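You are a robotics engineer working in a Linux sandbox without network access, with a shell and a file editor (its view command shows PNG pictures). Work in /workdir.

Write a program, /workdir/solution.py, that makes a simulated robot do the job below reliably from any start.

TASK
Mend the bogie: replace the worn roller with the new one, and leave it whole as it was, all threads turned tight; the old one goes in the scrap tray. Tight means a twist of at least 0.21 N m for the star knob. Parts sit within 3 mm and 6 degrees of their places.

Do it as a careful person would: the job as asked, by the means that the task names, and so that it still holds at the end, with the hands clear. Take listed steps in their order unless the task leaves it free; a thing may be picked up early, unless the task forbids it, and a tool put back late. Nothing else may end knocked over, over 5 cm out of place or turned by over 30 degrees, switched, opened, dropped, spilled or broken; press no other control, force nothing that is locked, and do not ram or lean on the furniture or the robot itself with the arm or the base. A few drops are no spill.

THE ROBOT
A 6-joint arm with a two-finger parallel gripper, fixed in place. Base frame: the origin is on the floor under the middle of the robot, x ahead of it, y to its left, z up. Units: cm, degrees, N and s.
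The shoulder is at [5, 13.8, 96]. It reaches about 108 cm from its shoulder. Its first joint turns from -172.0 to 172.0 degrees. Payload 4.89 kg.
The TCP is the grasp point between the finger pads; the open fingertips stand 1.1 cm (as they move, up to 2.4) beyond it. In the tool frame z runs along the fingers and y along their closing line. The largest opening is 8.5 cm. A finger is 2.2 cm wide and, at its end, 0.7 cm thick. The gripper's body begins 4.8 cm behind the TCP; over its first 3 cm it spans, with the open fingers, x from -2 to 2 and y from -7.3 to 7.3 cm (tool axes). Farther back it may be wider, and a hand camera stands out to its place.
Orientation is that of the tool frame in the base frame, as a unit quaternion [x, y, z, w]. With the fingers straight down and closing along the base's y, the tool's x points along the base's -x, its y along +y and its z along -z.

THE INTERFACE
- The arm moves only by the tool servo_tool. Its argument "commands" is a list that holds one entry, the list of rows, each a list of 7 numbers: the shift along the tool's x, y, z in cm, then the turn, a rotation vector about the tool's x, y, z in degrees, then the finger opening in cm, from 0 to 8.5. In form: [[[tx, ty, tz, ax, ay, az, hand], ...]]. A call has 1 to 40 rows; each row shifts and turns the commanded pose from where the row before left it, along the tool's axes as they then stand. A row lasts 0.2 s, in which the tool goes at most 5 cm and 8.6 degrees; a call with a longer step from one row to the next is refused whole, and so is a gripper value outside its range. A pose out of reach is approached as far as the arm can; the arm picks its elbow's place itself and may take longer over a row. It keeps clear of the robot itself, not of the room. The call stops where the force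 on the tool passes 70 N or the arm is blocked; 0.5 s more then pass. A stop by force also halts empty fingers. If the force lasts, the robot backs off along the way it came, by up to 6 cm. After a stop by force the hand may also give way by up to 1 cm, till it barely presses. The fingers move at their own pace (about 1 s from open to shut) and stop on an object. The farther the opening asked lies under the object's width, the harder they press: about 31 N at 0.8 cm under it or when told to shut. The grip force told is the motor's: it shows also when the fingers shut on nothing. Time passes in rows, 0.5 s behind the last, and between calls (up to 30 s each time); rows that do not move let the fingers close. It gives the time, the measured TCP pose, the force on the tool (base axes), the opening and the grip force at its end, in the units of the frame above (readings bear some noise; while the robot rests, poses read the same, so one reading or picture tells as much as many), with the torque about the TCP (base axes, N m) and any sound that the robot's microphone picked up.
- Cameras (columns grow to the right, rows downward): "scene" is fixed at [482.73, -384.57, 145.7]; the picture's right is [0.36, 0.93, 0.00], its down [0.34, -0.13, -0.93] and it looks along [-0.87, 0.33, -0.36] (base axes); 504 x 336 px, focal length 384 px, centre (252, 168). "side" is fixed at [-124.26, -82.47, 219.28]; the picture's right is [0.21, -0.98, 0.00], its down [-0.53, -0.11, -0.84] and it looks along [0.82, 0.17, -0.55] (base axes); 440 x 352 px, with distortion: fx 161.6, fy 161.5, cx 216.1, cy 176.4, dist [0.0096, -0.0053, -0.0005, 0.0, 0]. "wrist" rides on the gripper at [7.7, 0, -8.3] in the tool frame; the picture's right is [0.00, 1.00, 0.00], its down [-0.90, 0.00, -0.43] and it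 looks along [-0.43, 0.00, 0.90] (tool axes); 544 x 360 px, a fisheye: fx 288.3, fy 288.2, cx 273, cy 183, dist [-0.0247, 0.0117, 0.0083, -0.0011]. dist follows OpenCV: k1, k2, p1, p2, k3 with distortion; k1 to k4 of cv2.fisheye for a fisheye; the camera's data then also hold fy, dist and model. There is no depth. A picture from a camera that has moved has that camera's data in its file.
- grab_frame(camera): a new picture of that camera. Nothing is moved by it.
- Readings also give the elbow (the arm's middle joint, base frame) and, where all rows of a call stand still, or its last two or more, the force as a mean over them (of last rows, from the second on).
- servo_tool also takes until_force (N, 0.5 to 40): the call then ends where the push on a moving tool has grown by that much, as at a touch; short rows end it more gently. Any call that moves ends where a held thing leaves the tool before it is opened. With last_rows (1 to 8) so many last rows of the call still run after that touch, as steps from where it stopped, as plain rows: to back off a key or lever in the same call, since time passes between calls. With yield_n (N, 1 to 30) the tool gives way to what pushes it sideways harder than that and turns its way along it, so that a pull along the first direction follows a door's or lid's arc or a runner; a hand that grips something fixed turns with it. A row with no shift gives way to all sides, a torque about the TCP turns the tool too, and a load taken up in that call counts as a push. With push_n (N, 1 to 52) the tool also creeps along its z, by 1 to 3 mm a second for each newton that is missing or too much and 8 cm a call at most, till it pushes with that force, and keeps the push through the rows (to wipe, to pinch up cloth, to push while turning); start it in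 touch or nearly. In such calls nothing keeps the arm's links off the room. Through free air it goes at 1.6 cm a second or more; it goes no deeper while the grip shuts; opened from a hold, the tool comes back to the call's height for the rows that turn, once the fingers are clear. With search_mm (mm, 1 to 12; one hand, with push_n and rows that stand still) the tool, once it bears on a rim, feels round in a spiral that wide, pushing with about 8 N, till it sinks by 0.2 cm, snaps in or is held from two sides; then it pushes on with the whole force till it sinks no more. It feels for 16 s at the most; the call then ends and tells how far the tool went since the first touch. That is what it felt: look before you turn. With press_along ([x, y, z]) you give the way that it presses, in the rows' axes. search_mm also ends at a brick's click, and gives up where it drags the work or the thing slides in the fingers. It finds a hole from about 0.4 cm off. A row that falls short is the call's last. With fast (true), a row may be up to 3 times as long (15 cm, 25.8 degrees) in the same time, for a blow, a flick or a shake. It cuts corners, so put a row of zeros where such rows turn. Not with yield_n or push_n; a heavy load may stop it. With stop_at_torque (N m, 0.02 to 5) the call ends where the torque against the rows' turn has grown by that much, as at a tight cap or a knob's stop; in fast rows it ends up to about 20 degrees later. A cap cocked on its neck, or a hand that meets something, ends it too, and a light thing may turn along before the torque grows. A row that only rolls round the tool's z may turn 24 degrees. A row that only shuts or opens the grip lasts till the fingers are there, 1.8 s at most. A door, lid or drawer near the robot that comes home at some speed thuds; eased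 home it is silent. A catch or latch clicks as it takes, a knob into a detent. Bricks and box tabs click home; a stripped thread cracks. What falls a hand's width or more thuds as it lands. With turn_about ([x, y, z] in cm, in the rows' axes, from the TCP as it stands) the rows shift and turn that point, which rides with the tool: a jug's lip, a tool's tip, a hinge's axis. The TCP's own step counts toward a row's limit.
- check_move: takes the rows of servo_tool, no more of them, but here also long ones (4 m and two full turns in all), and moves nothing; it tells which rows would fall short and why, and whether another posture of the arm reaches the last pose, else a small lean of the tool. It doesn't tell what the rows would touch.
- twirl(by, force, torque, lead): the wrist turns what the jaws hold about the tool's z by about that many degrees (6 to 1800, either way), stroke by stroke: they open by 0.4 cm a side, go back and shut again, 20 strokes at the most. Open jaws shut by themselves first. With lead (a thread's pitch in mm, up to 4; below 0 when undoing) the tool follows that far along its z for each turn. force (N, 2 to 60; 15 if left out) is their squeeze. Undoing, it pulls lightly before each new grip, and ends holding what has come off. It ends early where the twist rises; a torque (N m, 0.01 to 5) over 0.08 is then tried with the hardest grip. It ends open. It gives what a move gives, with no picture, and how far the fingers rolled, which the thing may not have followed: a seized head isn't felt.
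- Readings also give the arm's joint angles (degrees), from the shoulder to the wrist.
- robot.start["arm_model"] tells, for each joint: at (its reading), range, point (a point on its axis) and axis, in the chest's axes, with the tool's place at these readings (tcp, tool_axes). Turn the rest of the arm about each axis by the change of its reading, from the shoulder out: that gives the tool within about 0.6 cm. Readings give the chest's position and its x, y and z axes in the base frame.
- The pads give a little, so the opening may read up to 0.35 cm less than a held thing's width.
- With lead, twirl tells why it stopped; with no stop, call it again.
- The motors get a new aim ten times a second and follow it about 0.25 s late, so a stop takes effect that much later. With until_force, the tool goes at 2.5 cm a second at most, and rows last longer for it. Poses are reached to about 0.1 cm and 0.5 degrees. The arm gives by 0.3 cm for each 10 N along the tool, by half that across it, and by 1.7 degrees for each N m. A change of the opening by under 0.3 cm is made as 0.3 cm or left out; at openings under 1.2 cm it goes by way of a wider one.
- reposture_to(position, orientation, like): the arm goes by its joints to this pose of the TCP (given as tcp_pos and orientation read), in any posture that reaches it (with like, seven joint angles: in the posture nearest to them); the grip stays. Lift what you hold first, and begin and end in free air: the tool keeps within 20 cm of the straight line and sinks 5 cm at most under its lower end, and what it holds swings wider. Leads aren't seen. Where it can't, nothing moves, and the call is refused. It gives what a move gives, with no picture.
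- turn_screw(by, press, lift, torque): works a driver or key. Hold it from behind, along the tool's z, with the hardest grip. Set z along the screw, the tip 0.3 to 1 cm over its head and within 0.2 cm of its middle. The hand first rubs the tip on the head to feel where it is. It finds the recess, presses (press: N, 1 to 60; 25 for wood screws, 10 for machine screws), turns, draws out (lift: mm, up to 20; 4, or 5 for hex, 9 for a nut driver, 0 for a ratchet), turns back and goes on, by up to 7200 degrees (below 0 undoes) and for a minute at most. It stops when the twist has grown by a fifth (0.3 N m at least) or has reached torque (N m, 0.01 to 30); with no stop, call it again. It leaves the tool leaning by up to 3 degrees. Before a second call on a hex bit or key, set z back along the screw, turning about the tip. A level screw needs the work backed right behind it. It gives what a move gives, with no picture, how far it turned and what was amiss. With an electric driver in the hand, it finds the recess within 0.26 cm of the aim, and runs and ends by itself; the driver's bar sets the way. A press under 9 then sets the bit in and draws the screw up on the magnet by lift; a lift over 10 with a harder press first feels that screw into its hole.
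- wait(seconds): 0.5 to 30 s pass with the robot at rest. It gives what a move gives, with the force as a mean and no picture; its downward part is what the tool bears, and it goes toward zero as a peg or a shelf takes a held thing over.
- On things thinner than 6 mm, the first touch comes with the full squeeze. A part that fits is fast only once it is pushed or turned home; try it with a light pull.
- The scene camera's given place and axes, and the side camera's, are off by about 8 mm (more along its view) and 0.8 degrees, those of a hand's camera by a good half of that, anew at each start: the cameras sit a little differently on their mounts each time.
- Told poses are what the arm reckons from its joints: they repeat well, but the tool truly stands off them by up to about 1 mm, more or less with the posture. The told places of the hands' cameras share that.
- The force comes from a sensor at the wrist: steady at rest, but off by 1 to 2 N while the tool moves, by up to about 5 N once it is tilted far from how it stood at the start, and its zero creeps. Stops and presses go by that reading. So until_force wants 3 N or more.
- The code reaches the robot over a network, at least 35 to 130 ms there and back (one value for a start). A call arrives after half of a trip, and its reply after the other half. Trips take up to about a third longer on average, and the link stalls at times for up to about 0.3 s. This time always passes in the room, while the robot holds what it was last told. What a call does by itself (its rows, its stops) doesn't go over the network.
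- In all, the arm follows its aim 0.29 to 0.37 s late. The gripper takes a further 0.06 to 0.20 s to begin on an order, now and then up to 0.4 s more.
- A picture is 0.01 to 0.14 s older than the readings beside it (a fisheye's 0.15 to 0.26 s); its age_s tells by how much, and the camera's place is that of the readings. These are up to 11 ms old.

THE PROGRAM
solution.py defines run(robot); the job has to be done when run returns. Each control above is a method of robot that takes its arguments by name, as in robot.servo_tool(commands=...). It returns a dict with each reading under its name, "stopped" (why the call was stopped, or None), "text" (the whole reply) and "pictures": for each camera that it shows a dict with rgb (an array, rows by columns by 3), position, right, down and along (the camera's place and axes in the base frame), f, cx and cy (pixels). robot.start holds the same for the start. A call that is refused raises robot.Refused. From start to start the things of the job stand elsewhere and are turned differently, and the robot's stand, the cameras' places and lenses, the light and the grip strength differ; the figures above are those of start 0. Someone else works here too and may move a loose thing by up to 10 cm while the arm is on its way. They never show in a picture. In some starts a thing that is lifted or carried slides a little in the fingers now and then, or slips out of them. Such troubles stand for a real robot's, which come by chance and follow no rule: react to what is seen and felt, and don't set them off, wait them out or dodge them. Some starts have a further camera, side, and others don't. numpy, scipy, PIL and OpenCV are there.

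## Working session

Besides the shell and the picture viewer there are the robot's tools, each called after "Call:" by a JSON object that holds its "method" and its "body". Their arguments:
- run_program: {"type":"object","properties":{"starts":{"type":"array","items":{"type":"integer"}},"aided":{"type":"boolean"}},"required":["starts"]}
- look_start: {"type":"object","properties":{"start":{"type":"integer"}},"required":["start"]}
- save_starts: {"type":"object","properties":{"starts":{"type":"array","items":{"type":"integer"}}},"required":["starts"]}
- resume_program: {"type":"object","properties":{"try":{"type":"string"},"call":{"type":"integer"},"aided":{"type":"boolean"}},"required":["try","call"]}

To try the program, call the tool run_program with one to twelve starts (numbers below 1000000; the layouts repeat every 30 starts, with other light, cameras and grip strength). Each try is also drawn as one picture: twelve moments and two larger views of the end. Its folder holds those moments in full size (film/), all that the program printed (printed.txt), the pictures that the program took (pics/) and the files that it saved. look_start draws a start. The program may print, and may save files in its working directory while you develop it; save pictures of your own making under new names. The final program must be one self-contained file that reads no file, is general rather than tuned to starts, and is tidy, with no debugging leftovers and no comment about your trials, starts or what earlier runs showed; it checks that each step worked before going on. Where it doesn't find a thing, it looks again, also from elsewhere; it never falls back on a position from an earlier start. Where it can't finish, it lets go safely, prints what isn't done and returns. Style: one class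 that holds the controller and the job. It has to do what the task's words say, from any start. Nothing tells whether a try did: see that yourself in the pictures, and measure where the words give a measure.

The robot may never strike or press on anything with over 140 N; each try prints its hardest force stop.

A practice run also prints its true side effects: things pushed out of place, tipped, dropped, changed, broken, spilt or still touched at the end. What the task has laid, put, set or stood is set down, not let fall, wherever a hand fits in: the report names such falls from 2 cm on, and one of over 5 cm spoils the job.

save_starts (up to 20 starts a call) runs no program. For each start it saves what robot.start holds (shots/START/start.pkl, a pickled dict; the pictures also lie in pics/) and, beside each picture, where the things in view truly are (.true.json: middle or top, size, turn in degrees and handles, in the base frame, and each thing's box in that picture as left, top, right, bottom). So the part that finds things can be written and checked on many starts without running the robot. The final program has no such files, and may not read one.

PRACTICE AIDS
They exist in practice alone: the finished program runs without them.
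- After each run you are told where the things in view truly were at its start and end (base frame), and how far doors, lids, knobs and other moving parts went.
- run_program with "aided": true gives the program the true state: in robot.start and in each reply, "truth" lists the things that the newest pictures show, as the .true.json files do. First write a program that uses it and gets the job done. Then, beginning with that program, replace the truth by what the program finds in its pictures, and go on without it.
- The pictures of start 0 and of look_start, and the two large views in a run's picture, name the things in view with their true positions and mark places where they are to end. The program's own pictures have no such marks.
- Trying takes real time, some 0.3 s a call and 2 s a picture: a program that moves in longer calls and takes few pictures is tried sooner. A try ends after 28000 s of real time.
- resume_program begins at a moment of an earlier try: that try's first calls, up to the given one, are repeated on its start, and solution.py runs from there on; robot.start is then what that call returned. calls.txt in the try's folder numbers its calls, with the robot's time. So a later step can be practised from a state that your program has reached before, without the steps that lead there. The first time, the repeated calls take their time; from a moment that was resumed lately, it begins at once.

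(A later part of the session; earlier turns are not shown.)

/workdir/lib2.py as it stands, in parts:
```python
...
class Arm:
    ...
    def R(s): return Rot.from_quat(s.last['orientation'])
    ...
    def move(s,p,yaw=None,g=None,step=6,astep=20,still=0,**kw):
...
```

View /workdir/pics/m.png

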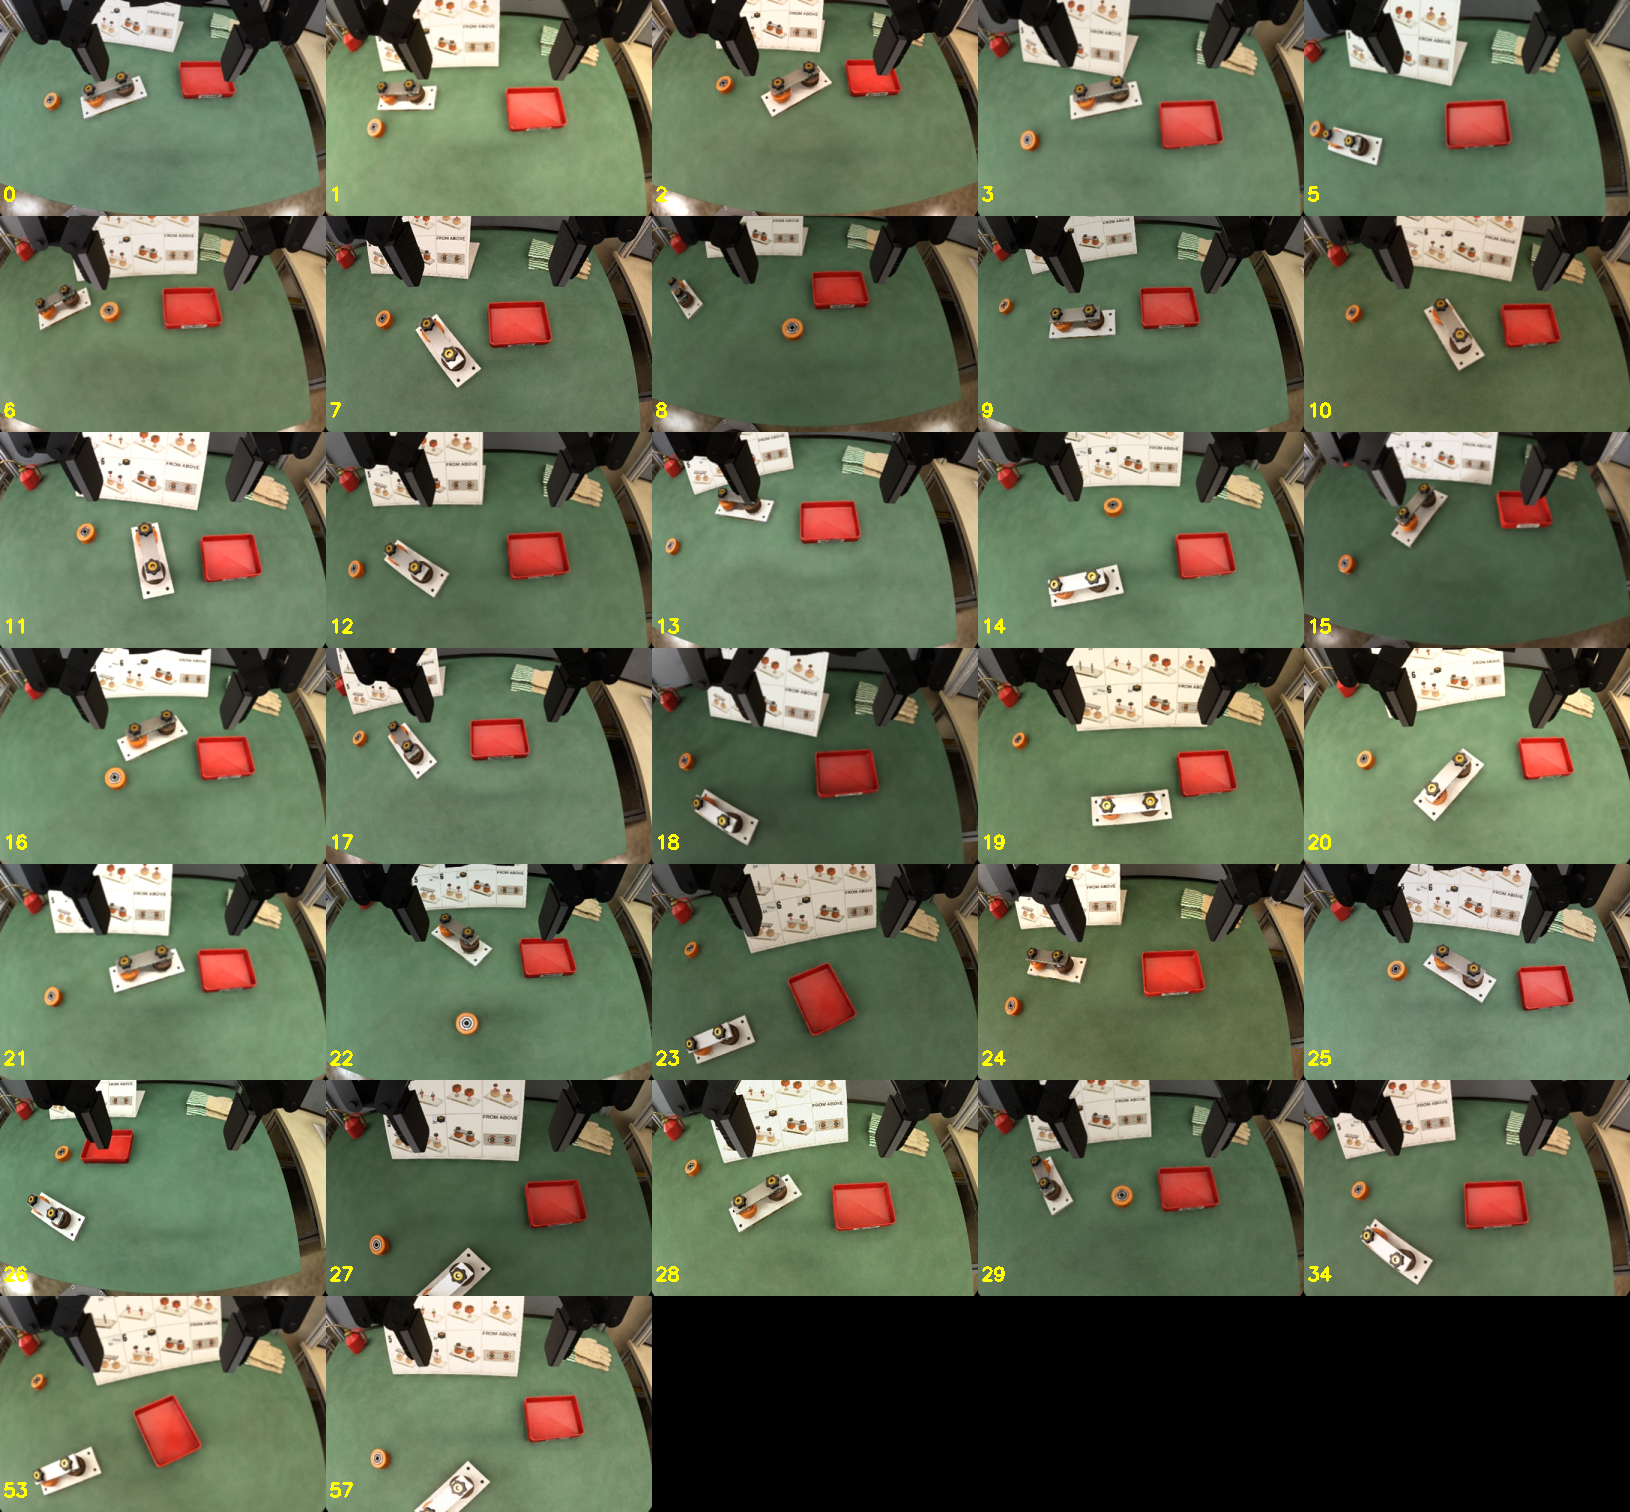

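View /workdir/pics/m2.png

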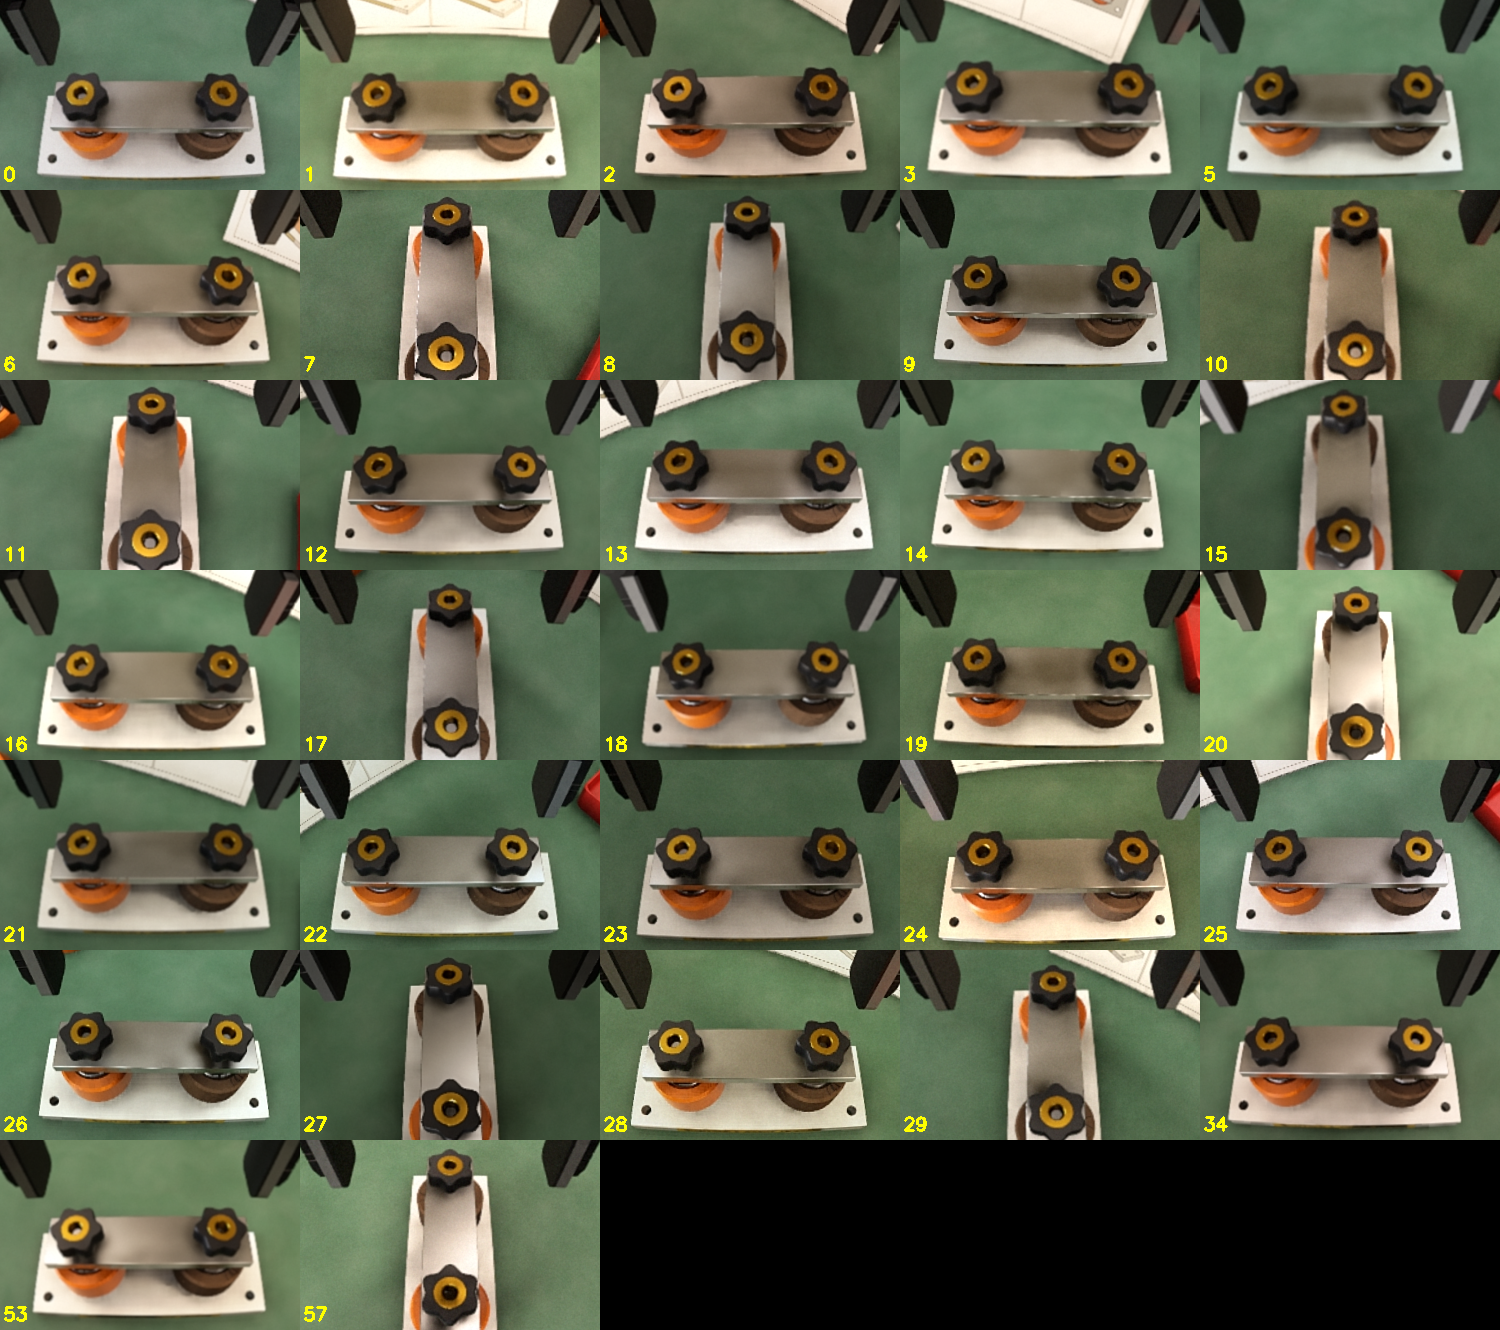

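```bash
cd /workdir; cat lib2.py > solution.py; cat >> solution.py <<'E'
def run(robot):
    a=Arm(robot); rng=np.random.default_rng(0)
    a.move([30,45,104],60)
    def err(P): return np.round(a.p-P,2).tolist(), np.round(np.degrees(a.R.apply([0,0,1])[:2]),2).tolist(), round(a.yaw-60,2)
    for k in range(4):
        P=np.array([25+8*k,48+4*k,92.]); a.move(P+[0,0,3],60); print('A',err(P+[0,0,3]))
        for i in range(4):
            a.move(P,60,until_force=20,step=1); print('   ',err(P))
        print(' descend')
        for dz in (0.5,1.0,3):
            d=a.R.inv().apply([0,0,-dz]); n=int(np.ceil(dz/0.3))
            P=P-[0,0,dz]
            a.last=robot.servo_tool(commands=[[[*(d/n),0,0,0,8.5]]*n],until_force=10); print('   ',err(P))
    print('steps')
    for s in [0.04]*6+[-0.04]*8:
        a.last=robot.servo_tool(commands=[[[s,0,0,0,0,0,8.5]]]); print(s,np.round(a.R.inv().apply(a.p-P),2))
    for k in range(3):
      for amp in (0.3,):
        rows=[]; prev=np.zeros(2)
        for i in range(9):
            q=amp*(1-i/8)*np.array([np.cos(i*2.1),np.sin(i*2.1)]); rows.append([*(q-prev),0,0,0,0,8.5]); prev=q
        a.last=robot.servo_tool(commands=[rows]); print('dither',np.round(a.R.inv().apply(a.p-P),2))
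    for P in ([70,72.2,80],[66,70,80],[70,67.2,80],[65,72.2,86],[75,57.2,86],[60,72,98],[55,72,110]):
        d=a.R.inv().apply(np.array(P)-a.p); print(P,robot.check_move(commands=[[[*d,0,0,0,8.5]]])['text'])
E
```

```text
(no output)
```

Call:
{"method": "run_program", "body": {"starts": [4,12]}}

```text
start 4: the program ran to its end; ended at 73 s after 57 calls; force stops 0; side effects: none; picture: runs/011_start4/film.png
truly, at the start (base frame, cm): bogie base middle [33.6, 44.1, 78.1], turned -29.0 degrees; roller middle [29.6, 46.3, 77.8], turned -29.0 degrees; roller middle [19.5, 60.5, 75.5], turned -134.0 degrees; bridge plate middle [33.6, 44.1, 80.9], turned -29.0 degrees; star knob middle [29.6, 46.3, 82.1], turned -29.0 degrees; star knob middle [37.6, 41.8, 82.1], turned -29.0 degrees; worn roller middle [37.6, 41.8, 77.8], turned -29.0 degrees; scrap top [60.0, 57.2, 74.4], turned 3.0 degrees; leaflet middle [26.5, 86.4, 87.3], turned 8.0 degrees
truly, at the end (base frame, cm): bogie base middle [33.6, 44.1, 78.1], turned -29.0 degrees; bronze spacer middle [29.6, 46.3, 79.8], turned -29.0 degrees; roller middle [29.6, 46.3, 77.8], turned -29.0 degrees; bronze spacer middle [37.6, 41.8, 79.8], turned -29.0 degrees; roller middle [19.5, 60.5, 75.5], turned -134.0 degrees; bridge plate middle [33.6, 44.1, 80.9], turned -29.0 degrees; worn roller middle [37.6, 41.8, 77.8], turned -29.0 degrees; scrap top [60.0, 57.2, 74.4], turned 3.0 degrees; scrap tray middle [60.0, 57.2, 75.6], turned 3.0 degrees; leaflet middle [26.5, 86.4, 87.3], turned 8.0 degrees; work gloves middle [80.0, 84.9, 75.3], turned -14.0 degrees
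.06], np.float64(0.16))
    ([0.08, 0.01, 0.05], [-0.37, 0.18], np.float64(-0.25))
 descend
    ([0.09, -0.02, 0.04], [-0.37, 0.18], np.float64(-0.25))
    ([0.09, -0.01, -0.01], [-0.37, 0.18], np.float64(-0.25))
    ([0.09, -0.03, 0.02], [-0.37, 0.18], np.float64(-0.25))
A ([-0.1, 0.02, 0.0], [0.13, -0.45], np.float64(0.26))
    ([0.01, 0.06, -0.02], [0.2, 0.11], np.float64(-0.25))
    ([0.02, 0.06, -0.01], [-0.31, 0.08], np.float64(0.26))
    ([0.03, -0.04, 0.07], [0.2, 0.11], np.float64(-0.25))
    ([-0.08, -0.05, -0.01], [-0.31, 0.08], np.float64(0.26))
 descend
    ([-0.08, -0.04, -0.01], [-0.31, 0.08], np.float64(0.16))
    ([-0.09, -0.02, -0.02], [-0.31, 0.08], np.float64(0.16))
    ([-0.03, -0.04, -0.07], [-0.31, 0.08], np.float64(0.16))
steps
0.04 [0.05 0.01 0.06]
0.04 [0.05 0.01 0.07]
0.04 [0.17 0.06 0.05]
0.04 [0.17 0.06 0.05]
0.04 [0.17 0.06 0.05]
0.04 [ 0.26 -0.02  0.05]
-0.04 [ 0.26 -0.03  0.05]
-0.04 [0.19 0.04 0.06]
-0.04 [0.19 0.04 0.06]
-0.04 [0.19 0.04 0.06]
-0.04 [0.05 0.02 0.05]
-0.04 [0.04 0.02 0.05]
-0.04 [0.04 0.02 0.05]
-0.04 [-0.04  0.09  0.05]
dither [-0.01  0.05  0.06]
dither [-0.03  0.1   0.05]
dither [-0.03  0.07  0.05]
[70, 72.2, 80] would fall short: row 1 (row 1: joint 3 at its end (1 is at the shoulder); short by 4.9 cm and 0.0 degrees; no clear posture reaches the last pose from here; it does with the tool turned by [26.0, -15.0, 0.0] degrees about the base axes)
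[66, 70, 80] every row is in reach
[70, 67.2, 80] would fall short: row 1 (row 1: joint 3 at its end (1 is at the shoulder); short by 0.7 cm and 0.0 degrees; no clear posture reaches the last pose from here; it does with the tool turned by [26.0, -15.0, 0.0] degrees about the base axes)
[65, 72.2, 86] would fall short: row 1 (row 1: joint 3 at its end (1 is at the shoulder); short by 1.9 cm and 0.0 degrees; no clear posture reaches the last pose from here; it does with the tool turned by [26.0, -15.0, 0.0] degrees about the base axes)
[75, 57.2, 86] every row is in reach
[60, 72, 98] would fall short: row 1 (row 1: joint 3 at its end (1 is at the shoulder); short by 1.6 cm and 0.0 degrees; no clear posture reaches the last pose from here; it does with the tool turned by [29.0, 8.0, 0.0] degrees about the base axes)
[55, 72, 110] would fall short: row 1 (row 1: joint 3 at its end (1 is at the shoulder); short by 4.1 cm and 0.0 degrees; no clear posture reaches the last pose from here; it does with the tool turned by [26.0, -15.0, 0.0] degrees about the base axes)

start 12: the program ran to its end; ended at 65 s after 57 calls; force stops 0; side effects: none; picture: runs/011_start12/film.png
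truly, at the start (base frame, cm): bogie base middle [30.7, 53.9, 78.1], turned -29.0 degrees; roller middle [26.6, 56.2, 77.8], turned -29.0 degrees; roller middle [9.2, 51.3, 75.5], turned -78.0 degrees; bridge plate middle [30.7, 53.9, 80.9], turned -29.0 degrees; star knob middle [26.6, 56.2, 82.1], turned -29.0 degrees; star knob middle [34.7, 51.7, 82.1], turned -29.0 degrees; worn roller middle [34.7, 51.7, 77.8], turned -29.0 degrees; scrap top [65.0, 57.2, 74.4], turned 3.0 degrees; scrap tray middle [65.0, 57.2, 75.6], turned 3.0 degrees
truly, at the end (base frame, cm): bogie base middle [30.7, 53.9, 78.1], turned -29.0 degrees; roller middle [26.6, 56.2, 77.8], turned -29.0 degrees; roller middle [9.2, 51.3, 75.5], turned -78.0 degrees; bridge plate middle [30.7, 53.9, 80.9], turned -29.0 degrees; star knob middle [26.6, 56.2, 82.1], turned -29.0 degrees; star knob middle [34.7, 51.7, 82.1], turned -29.0 degrees; worn roller middle [34.7, 51.7, 77.8], turned -29.0 degrees; scrap top [65.0, 57.2, 74.4], turned 3.0 degrees; scrap tray middle [65.0, 57.2, 75.6], turned 3.0 degrees; leaflet middle [29.1, 85.1, 87.3], turned -3.0 degrees; work gloves middle [85.0, 84.9, 75.3], turned -14.0 degrees
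, np.float64(0.0))
    ([-0.04, 0.05, -0.07], [0.21, -0.14], np.float64(0.0))
 descend
    ([-0.05, 0.03, -0.07], [0.21, -0.14], np.float64(0.0))
    ([-0.03, 0.06, -0.04], [0.21, -0.14], np.float64(0.0))
    ([-0.03, 0.04, -0.08], [0.21, -0.14], np.float64(0.0))
A ([0.07, -0.06, -0.03], [-0.43, 0.28], np.float64(0.0))
    ([0.02, 0.06, 0.03], [0.11, -0.2], np.float64(0.0))
    ([-0.09, -0.06, -0.04], [0.21, -0.14], np.float64(0.0))
    ([0.04, 0.02, 0.03], [-0.27, 0.24], np.float64(0.0))
    ([0.03, 0.01, 0.03], [0.14, 0.21], np.float64(0.0))
 descend
    ([-0.01, 0.06, 0.02], [0.14, 0.21], np.float64(0.0))
    ([0.01, 0.07, 0.02], [0.14, 0.21], np.float64(0.0))
    ([0.0, 0.05, 0.0], [0.14, 0.21], np.float64(0.0))
steps
0.04 [-0.03  0.03  0.  ]
0.04 [ 0.04 -0.    0.01]
0.04 [ 0.04 -0.    0.01]
0.04 [0.19 0.01 0.01]
0.04 [ 0.18  0.01 -0.  ]
0.04 [ 0.18  0.01 -0.  ]
-0.04 [ 0.18  0.01 -0.  ]
-0.04 [ 0.18  0.01 -0.  ]
-0.04 [ 0.05 -0.03 -0.01]
-0.04 [ 0.05 -0.03 -0.01]
-0.04 [ 0.05 -0.03 -0.01]
-0.04 [-0.05  0.04 -0.01]
-0.04 [-0.04  0.03 -0.01]
-0.04 [-0.1  -0.07  0.01]
dither [-0.1  -0.03 -0.01]
dither [-0.08  0.   -0.02]
dither [-0.09  0.01 -0.03]
[70, 72.2, 80] would fall short: row 1 (row 1: joint 3 at its end (1 is at the shoulder); short by 4.7 cm and 0.0 degrees; no clear posture reaches the last pose from here; it does with the tool turned by [26.0, -15.0, 0.0] degrees about the base axes)
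[66, 70, 80] every row is in reach
[70, 67.2, 80] would fall short: row 1 (row 1: joint 3 at its end (1 is at the shoulder); short by 0.4 cm and 0.0 degrees; no clear posture reaches the last pose from here; it does with the tool turned by [26.0, -15.0, 0.0] degrees about the base axes)
[65, 72.2, 86] would fall short: row 1 (row 1: joint 3 at its end (1 is at the shoulder); short by 1.7 cm and 0.0 degrees; no clear posture reaches the last pose from here; it does with the tool turned by [26.0, -15.0, 0.0] degrees about the base axes)
[75, 57.2, 86] every row is in reach
[60, 72, 98] would fall short: row 1 (row 1: joint 3 at its end (1 is at the shoulder); short by 1.4 cm and 0.0 degrees; no clear posture reaches the last pose from here; it does with the tool turned by [29.0, 8.0, 0.0] degrees about the base axes)
[55, 72, 110] would fall short: row 1 (row 1: joint 3 at its end (1 is at the shoulder); short by 3.9 cm and 0.0 degrees; no clear posture reaches the last pose from here; it does with the tool turned by [26.0, -15.0, 0.0] degrees about the base axes)
```

```bash
cd /workdir; cat runs/011_start4/printed.txt; head -50 runs/011_start12/printed.txt
```

```text
A ([0.01, -0.08, 0.03], [0.02, -0.26], np.float64(0.0))
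    ([-0.05, 0.09, 0.02], [0.03, 0.41], np.float64(0.1))
    ([0.09, 0.0, -0.01], [0.06, -0.1], np.float64(0.1))
    ([-0.02, 0.0, 0.01], [0.02, -0.26], np.float64(0.1))
    ([-0.02, -0.01, 0.01], [-0.06, 0.1], np.float64(-0.25))
 descend
    ([-0.03, -0.03, -0.1], [-0.06, 0.1], np.float64(-0.25))
    ([-0.04, -0.01, -0.07], [-0.06, 0.1], np.float64(-0.25))
    ([-0.02, 0.02, -0.04], [-0.06, 0.1], np.float64(-0.25))
A ([-0.02, -0.06, -0.03], [-0.21, 0.14], np.float64(-0.25))
    ([0.05, 0.05, 0.05], [-0.06, 0.1], np.float64(0.26))
    ([-0.02, 0.04, -0.06], [0.33, -0.34], np.float64(-0.25))
    ([-0.01, -0.05, 0.05], [-0.12, 0.2], np.float64(0.26))
    ([-0.01, -0.04, 0.03], [-0.06, 0.1], np.float64(0.26))
 descend
    ([-0.02, -0.03, -0.03], [-0.06, 0.1], np.float64(0.26))
    ([-0.03, -0.05, 0.01], [-0.06, 0.1], np.float64(0.26))
    ([0.04, -0.01, -0.01], [-0.06, 0.1], np.float64(0.26))
A ([0.0, 0.01, 0.03], [0.07, -0.36], np.float64(-0.25))
    ([-0.03, 0.0, -0.06], [0.1, 0.06], np.float64(-0.25))
    ([0.0, 0.01, 0.06], [0.04, 0.16], np.float64(0.16))
    ([-0.03, -0.04, -0.06], [0.1, 0.06], np.float64(0.16))
    ([0.08, 0.01, 0.05], [-0.37, 0.18], np.float64(-0.25))
 descend
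    ([0.09, -0.02, 0.04], [-0.37, 0.18], np.float64(-0.25))
    ([0.09, -0.01, -0.01], [-0.37, 0.18], np.float64(-0.25))
    ([0.09, -0.03, 0.02], [-0.37, 0.18], np.float64(-0.25))
A ([-0.1, 0.02, 0.0], [0.13, -0.45], np.float64(0.26))
    ([0.01, 0.06, -0.02], [0.2, 0.11], np.float64(-0.25))
    ([0.02, 0.06, -0.01], [-0.31, 0.08], np.float64(0.26))
    ([0.03, -0.04, 0.07], [0.2, 0.11], np.float64(-0.25))
    ([-0.08, -0.05, -0.01], [-0.31, 0.08], np.float64(0.26))
 descend
    ([-0.08, -0.04, -0.01], [-0.31, 0.08], np.float64(0.16))
    ([-0.09, -0.02, -0.02], [-0.31, 0.08], np.float64(0.16))
    ([-0.03, -0.04, -0.07], [-0.31, 0.08], np.float64(0.16))
steps
0.04 [0.05 0.01 0.06]
0.04 [0.05 0.01 0.07]
0.04 [0.17 0.06 0.05]
0.04 [0.17 0.06 0.05]
0.04 [0.17 0.06 0.05]
0.04 [ 0.26 -0.02  0.05]
-0.04 [ 0.26 -0.03  0.05]
-0.04 [0.19 0.04 0.06]
-0.04 [0.19 0.04 0.06]
-0.04 [0.19 0.04 0.06]
-0.04 [0.05 0.02 0.05]
-0.04 [0.04 0.02 0.05]
-0.04 [0.04 0.02 0.05]
-0.04 [-0.04  0.09  0.05]
dither [-0.01  0.05  0.06]
dither [-0.03  0.1   0.05]
dither [-0.03  0.07  0.05]
[70, 72.2, 80] would fall short: row 1 (row 1: joint 3 at its end (1 is at the shoulder); short by 4.9 cm and 0.0 degrees; no clear posture reaches the last pose from here; it does with the tool turned by [26.0, -15.0, 0.0] degrees about the base axes)
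[66, 70, 80] every row is in reach
[70, 67.2, 80] would fall short: row 1 (row 1: joint 3 at its end (1 is at the shoulder); short by 0.7 cm and 0.0 degrees; no clear posture reaches the last pose from here; it does with the tool turned by [26.0, -15.0, 0.0] degrees about the base axes)
[65, 72.2, 86] would fall short: row 1 (row 1: joint 3 at its end (1 is at the shoulder); short by 1.9 cm and 0.0 degrees; no clear posture reaches the last pose from here; it does with the tool turned by [26.0, -15.0, 0.0] degrees about the base axes)
[75, 57.2, 86] every row is in reach
[60, 72, 98] would fall short: row 1 (row 1: joint 3 at its end (1 is at the shoulder); short by 1.6 cm and 0.0 degrees; no clear posture reaches the last pose from here; it does with the tool turned by [29.0, 8.0, 0.0] degrees about the base axes)
[55, 72, 110] would fall short: row 1 (row 1: joint 3 at its end (1 is at the shoulder); short by 4.1 cm and 0.0 degrees; no clear posture reaches the last pose from here; it does with the tool turned by [26.0, -15.0, 0.0] degrees about the base axes)
A ([0.03, 0.02, 0.03], [-0.17, 0.3], np.float64(0.0))
    ([0.09, 0.07, 0.03], [-0.1, -0.06], np.float64(0.0))
    ([-0.02, -0.04, 0.01], [-0.2, -0.11], np.float64(0.0))
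    ([-0.02, -0.05, -0.07], [0.34, 0.33], np.float64(0.0))
    ([-0.04, 0.08, 0.04], [-0.1, -0.06], np.float64(0.0))
 descend
    ([-0.03, 0.08, 0.02], [-0.2, -0.11], np.float64(0.0))
    ([-0.03, 0.04, 0.02], [-0.2, -0.11], np.float64(0.0))
    ([-0.03, 0.06, 0.01], [-0.2, -0.11], np.float64(0.0))
A ([0.01, -0.07, 0.06], [-0.1, -0.06], np.float64(0.0))
    ([-0.06, 0.0, 0.04], [0.26, 0.02], np.float64(0.0))
    ([0.04, 0.02, -0.04], [0.26, 0.02], np.float64(0.0))
    ([0.03, 0.01, 0.03], [-0.26, -0.02], np.float64(0.0))
    ([0.03, 0.01, 0.01], [-0.26, -0.02], np.float64(0.0))
 descend
    ([0.03, 0.01, 0.03], [-0.26, -0.02], np.float64(0.0))
    ([-0.01, 0.01, -0.04], [-0.26, -0.02], np.float64(0.0))
    ([0.03, 0.03, -0.01], [-0.26, -0.02], np.float64(0.0))
A ([-0.05, -0.01, 0.01], [0.21, -0.14], np.float64(0.0))
    ([-0.05, -0.06, 0.02], [0.21, -0.14], np.float64(0.0))
    ([-0.02, 0.05, 0.03], [-0.39, 0.44], np.float64(0.0))
    ([0.08, -0.06, 0.03], [0.21, -0.14], np.float64(0.0))
    ([-0.04, 0.05, -0.07], [0.21, -0.14], np.float64(0.0))
 descend
    ([-0.05, 0.03, -0.07], [0.21, -0.14], np.float64(0.0))
    ([-0.03, 0.06, -0.04], [0.21, -0.14], np.float64(0.0))
    ([-0.03, 0.04, -0.08], [0.21, -0.14], np.float64(0.0))
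A ([0.07, -0.06, -0.03], [-0.43, 0.28], np.float64(0.0))
    ([0.02, 0.06, 0.03], [0.11, -0.2], np.float64(0.0))
    ([-0.09, -0.06, -0.04], [0.21, -0.14], np.float64(0.0))
    ([0.04, 0.02, 0.03], [-0.27, 0.24], np.float64(0.0))
    ([0.03, 0.01, 0.03], [0.14, 0.21], np.float64(0.0))
 descend
    ([-0.01, 0.06, 0.02], [0.14, 0.21], np.float64(0.0))
    ([0.01, 0.07, 0.02], [0.14, 0.21], np.float64(0.0))
    ([0.0, 0.05, 0.0], [0.14, 0.21], np.float64(0.0))
steps
0.04 [-0.03  0.03  0.  ]
0.04 [ 0.04 -0.    0.01]
0.04 [ 0.04 -0.    0.01]
0.04 [0.19 0.01 0.01]
0.04 [ 0.18  0.01 -0.  ]
0.04 [ 0.18  0.01 -0.  ]
-0.04 [ 0.18  0.01 -0.  ]
-0.04 [ 0.18  0.01 -0.  ]
-0.04 [ 0.05 -0.03 -0.01]
-0.04 [ 0.05 -0.03 -0.01]
-0.04 [ 0.05 -0.03 -0.01]
-0.04 [-0.05  0.04 -0.01]
-0.04 [-0.04  0.03 -0.01]
```

```bash
mkdir -p /workdir/dev; cd /workdir/dev; cat > v0.py <<'E'
import numpy as np, cv2, pickle
from scipy.spatial.transform import Rotation as Rot
from scipy import ndimage as ndi
def load(f):
    o=pickle.load(open(f,'rb')); return o
def project(pic,P,c=np.zeros(6)):
    A=np.stack([pic['right'],pic['down'],pic['along']],1)
    q=((P-pic['position'])@A-c[:3])@Rot.from_rotvec(c[3:6]).as_matrix()
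    r=np.hypot(q[...,0],q[...,1])+1e-9; th=np.arctan2(r,q[...,2]); k=pic['dist']
    d=th*(1+th**2*(k[0]+th**2*(k[1]+th**2*(k[2]+th**2*k[3]))))/r
    return np.stack([pic['cx']+pic['f']*d*q[...,0],pic['cy']+pic['fy']*d*q[...,1]],-1)
def ortho(pic,c,centre,z,half,res,yaw=0):
    g=np.arange(-half,half+1e-6,res); X,Y=np.meshgrid(g,-g); a=np.radians(yaw)
    P=np.stack([centre[0]+X*np.cos(a)-Y*np.sin(a),centre[1]+X*np.sin(a)+Y*np.cos(a),np.full_like(X,z)],-1)
    uv=project(pic,P,c).astype(np.float32)
    return cv2.remap(pic['rgb'],uv[...,0],uv[...,1],cv2.INTER_CUBIC)
E
python3 - <<'E'
from v0 import *
ims=[]
for z in (75.2,82.9):
  row=[]
  for i in range(4):
    p=load(f'../data/34/c{i}.pkl')['pictures']['wrist']
    im=ortho(p,np.zeros(6),(33.6,44.1),z,12,0.06,-29)[100:300].copy()
    for x in (-10,-8.6,-4.6,0,4.6,8.6,10):
        for y in (-3.8,-2.4,0,2.4,3.8): cv2.circle(im,(int(200+x/.06),int(100-y/.06)),1,(255,0,255),-1)
    row.append(im)
  ims.append(np.hstack(row))
cv2.imwrite('../pics/m.png',np.vstack(ims)[...,::-1])
import os
for s in sorted(map(int,os.listdir('../data'))):
    a=load(f'../data/{s}/n.pkl')['pictures']['wrist']; b=load(f'../data/{s}/n2.pkl')['pictures']['wrist']
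    A=a['rgb'][100:260,200:350].astype(np.float32).mean(2);B=b['rgb'][100:260,200:350].astype(np.float32).mean(2)
    sh,_=cv2.phaseCorrelate(cv2.GaussianBlur(A,(0,0),1),cv2.GaussianBlur(B,(0,0),1))
    print(s,a['age_s'],np.round(sh,2),np.round(a['position']-b['position'],2),'mat',np.median(a['rgb'][20:100,150:400].reshape(-1,3),0),'noise %.1f'%((A-B).std()/1.41))
E
```

```text
0 0.177 [-0.02 -0.16] [0. 0. 0.] mat [100. 127. 103.] noise 1.9
1 0.176 [ 0.02 -0.  ] [0. 0. 0.] mat [122. 145. 104.] noise 1.5
2 0.201 [-0.01  0.02] [ 0.    0.   -0.01] mat [ 87. 104.  76.] noise 1.6
3 0.197 [-0.07 -0.01] [ 0.    0.   -0.01] mat [103. 127.  98.] noise 1.1
5 0.214 [0.01 0.03] [0. 0. 0.] mat [ 82. 109.  83.] noise 1.3
6 0.236 [-0.   -0.09] [0. 0. 0.] mat [101. 120.  89.] noise 1.7
7 0.198 [-0.01 -0.14] [0. 0. 0.] mat [ 86. 106.  79.] noise 2.8
8 0.219 [-0.03  0.04] [-0.02  0.03 -0.01] mat [59. 75. 54.] noise 2.2
9 0.198 [0.02 0.02] [0. 0. 0.] mat [78. 99. 75.] noise 2.0
10 0.244 [ 0.   -0.07] [ 0.    0.   -0.01] mat [79. 92. 63.] noise 2.1
11 0.24 [ 0.02 -0.02] [ 0.    0.   -0.01] mat [ 88. 110.  85.] noise 1.1
12 0.199 [-0.   -0.01] [0. 0. 0.] mat [73. 94. 70.] noise 0.8
13 0.201 [-0.    0.02] [0. 0. 0.] mat [ 98. 123.  96.] noise 2.3
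14 0.184 [-0.01 -0.  ] [0. 0. 0.] mat [ 84. 107.  80.] noise 0.9
15 0.22 [ 0.   -0.14] [0. 0. 0.] mat [68. 87. 65.] noise 1.7
16 0.253 [-0.   -0.03] [0. 0. 0.] mat [ 95. 122.  91.] noise 0.8
17 0.204 [-0.01  0.  ] [0. 0. 0.] mat [ 81. 100.  77.] noise 1.6
18 0.229 [ 0.02 -0.1 ] [0. 0. 0.] mat [53. 69. 50.] noise 2.4
19 0.214 [-0.04  0.05] [0. 0. 0.] mat [80. 98. 68.] noise 2.2
20 0.205 [ 0.01 -0.01] [0.   0.01 0.  ] mat [116. 140. 102.] noise 0.8
21 0.237 [-0.02 -0.06] [0. 0. 0.] mat [ 90. 115.  87.] noise 2.5
22 0.203 [-0.02 -0.18] [0. 0. 0.] mat [ 85. 112.  83.] noise 2.5
23 0.225 [ 0.  -0.1] [0. 0. 0.] mat [72. 90. 65.] noise 2.7
24 0.223 [ 0.09 -0.31] [0. 0. 0.] mat [ 93. 108.  72.] noise 3.2
25 0.205 [-0.03  0.12] [0. 0. 0.] mat [ 97. 120.  96.] noise 2.6
26 0.242 [-0.02 -0.07] [ 0.    0.   -0.01] mat [ 79. 108.  81.] noise 1.7
27 0.193 [-0.01 -0.02] [0. 0. 0.] mat [64. 82. 60.] noise 0.8
28 0.175 [-0.02  0.02] [0. 0. 0.] mat [ 89. 110.  77.] noise 2.5
29 0.224 [ 0.03 -0.13] [0. 0. 0.] mat [ 79. 101.  74.] noise 2.3
34 0.199 [0.11 0.01] [0. 0. 0.] mat [81. 98. 72.] noise 1.9
53 0.193 [0.04 0.  ] [0.   0.01 0.  ] mat [83. 99. 71.] noise 2.0
57 0.198 [-0.09 -0.31] [0.01 0.   0.01] mat [105. 126.  95.] noise 3.4
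```

View /workdir/pics/m.png

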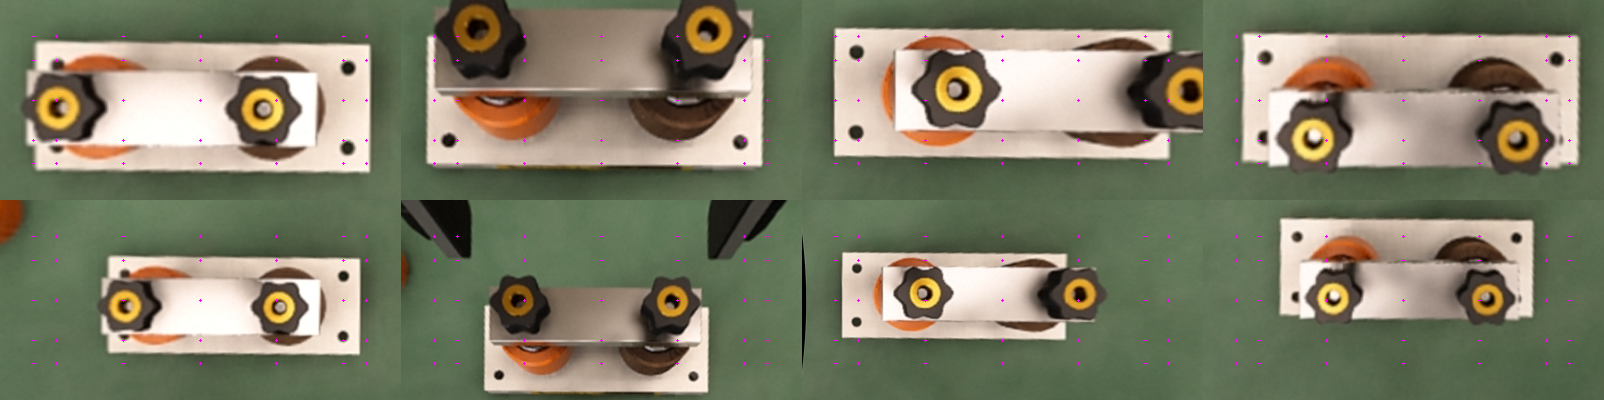

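```bash
cd /workdir; ls; cat lib2.py; cat dev/v0.py; ls data | tr '\n' ' '; ls data/0/
```

```text
data
dev
lib2.py
lib_explore.py
mont.py
pics
runs
shots
solution.py
start0
summ.py
import numpy as np, pickle, time
from scipy.spatial.transform import Rotation as Rot
def down(yaw, tilt=0):
    return Rot.from_euler('z',yaw,degrees=True)*Rot.from_euler('y',-tilt,degrees=True)*Rot.from_quat([0,1,0,0])
def unit(a): return np.array([np.cos(np.radians(a)),np.sin(np.radians(a)),0])
class Arm:
    def __init__(s,robot):
        s.r=robot; s.last=robot.start; s.g=8.5
    @property
    def p(s): return np.array(s.last['tcp_pos'])
    @property
    def R(s): return Rot.from_quat(s.last['orientation'])
    @property
    def yaw(s):
        j=s.last['joint angles']; y=s.R.apply([0,1,0]); a=np.degrees(np.arctan2(-y[0],y[1]))
        return a+360*round((j[0]-j[6]-a)/360)
    def move(s,p,yaw=None,g=None,step=6,astep=20,still=0,**kw):
        p=np.array(p,float); y0=s.yaw; yaw=y0 if yaw is None else yaw; s.g=s.g if g is None else g
        n=int(max(1,np.ceil(np.linalg.norm(p-s.p)/step),np.ceil(abs(yaw-y0)/astep)))
        rows=[]; R=s.R; lean=(down(y0).inv()*R).as_rotvec()
        for i in range(1,n+1):
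            R2=down(y0+(yaw-y0)*i/n)*Rot.from_rotvec(lean*(1-i/n))
            rows.append([*map(float,R.inv().apply((p-s.p)/n)),*map(float,(R.inv()*R2).as_rotvec(degrees=True)),float(s.g)]); R=R2
        rows+=[[0,0,0,0,0,0,s.g]]*still
        if not kw: kw={'fast':True}
        s.last=s.r.servo_tool(commands=[rows],**kw)
        return s.last
    def show(s,*a):
        l=s.last
        print(*[np.round(x,2) if isinstance(x,np.ndarray) else x for x in a],'| t',l['time'],'p',l['tcp_pos'],'tilt',np.round(np.degrees(s.R.apply([0,0,1])[:2]),2),'yaw %.2f'%s.yaw,'F',l['contact_force'],'T',l['torque'],'gap',l['finger_gap'],'gf',l['gripper_force'],l['stopped'] or '')
    def snap(s,name):
        o=s.r.grab_frame(camera='wrist'); o['reading']={k:v for k,v in s.last.items() if k not in('pictures','truth')}
        pickle.dump(o,open(f'{name}.pkl','wb'))
        return o
import numpy as np, cv2, pickle
from scipy.spatial.transform import Rotation as Rot
from scipy import ndimage as ndi
def load(f):
    o=pickle.load(open(f,'rb')); return o
def project(pic,P,c=np.zeros(6)):
    A=np.stack([pic['right'],pic['down'],pic['along']],1)
    q=((P-pic['position'])@A-c[:3])@Rot.from_rotvec(c[3:6]).as_matrix()
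    r=np.hypot(q[...,0],q[...,1])+1e-9; th=np.arctan2(r,q[...,2]); k=pic['dist']
    d=th*(1+th**2*(k[0]+th**2*(k[1]+th**2*(k[2]+th**2*k[3]))))/r
    return np.stack([pic['cx']+pic['f']*d*q[...,0],pic['cy']+pic['fy']*d*q[...,1]],-1)
def ortho(pic,c,centre,z,half,res,yaw=0):
    g=np.arange(-half,half+1e-6,res); X,Y=np.meshgrid(g,-g); a=np.radians(yaw)
    P=np.stack([centre[0]+X*np.cos(a)-Y*np.sin(a),centre[1]+X*np.sin(a)+Y*np.cos(a),np.full_like(X,z)],-1)
    uv=project(pic,P,c).astype(np.float32)
    return cv2.remap(pic['rgb'],uv[...,0],uv[...,1],cv2.INTER_CUBIC)
0 1 10 11 12 13 14 15 16 17 18 19 2 20 21 22 23 24 25 26 27 28 29 3 34 5 53 57 6 7 8 9 c0.pkl
c1.pkl
c2.pkl
c3.pkl
calls.txt
film
film.png
n.pkl
n2.pkl
o12.pkl
o52.pkl
pics
printed.txt
solution.py
```

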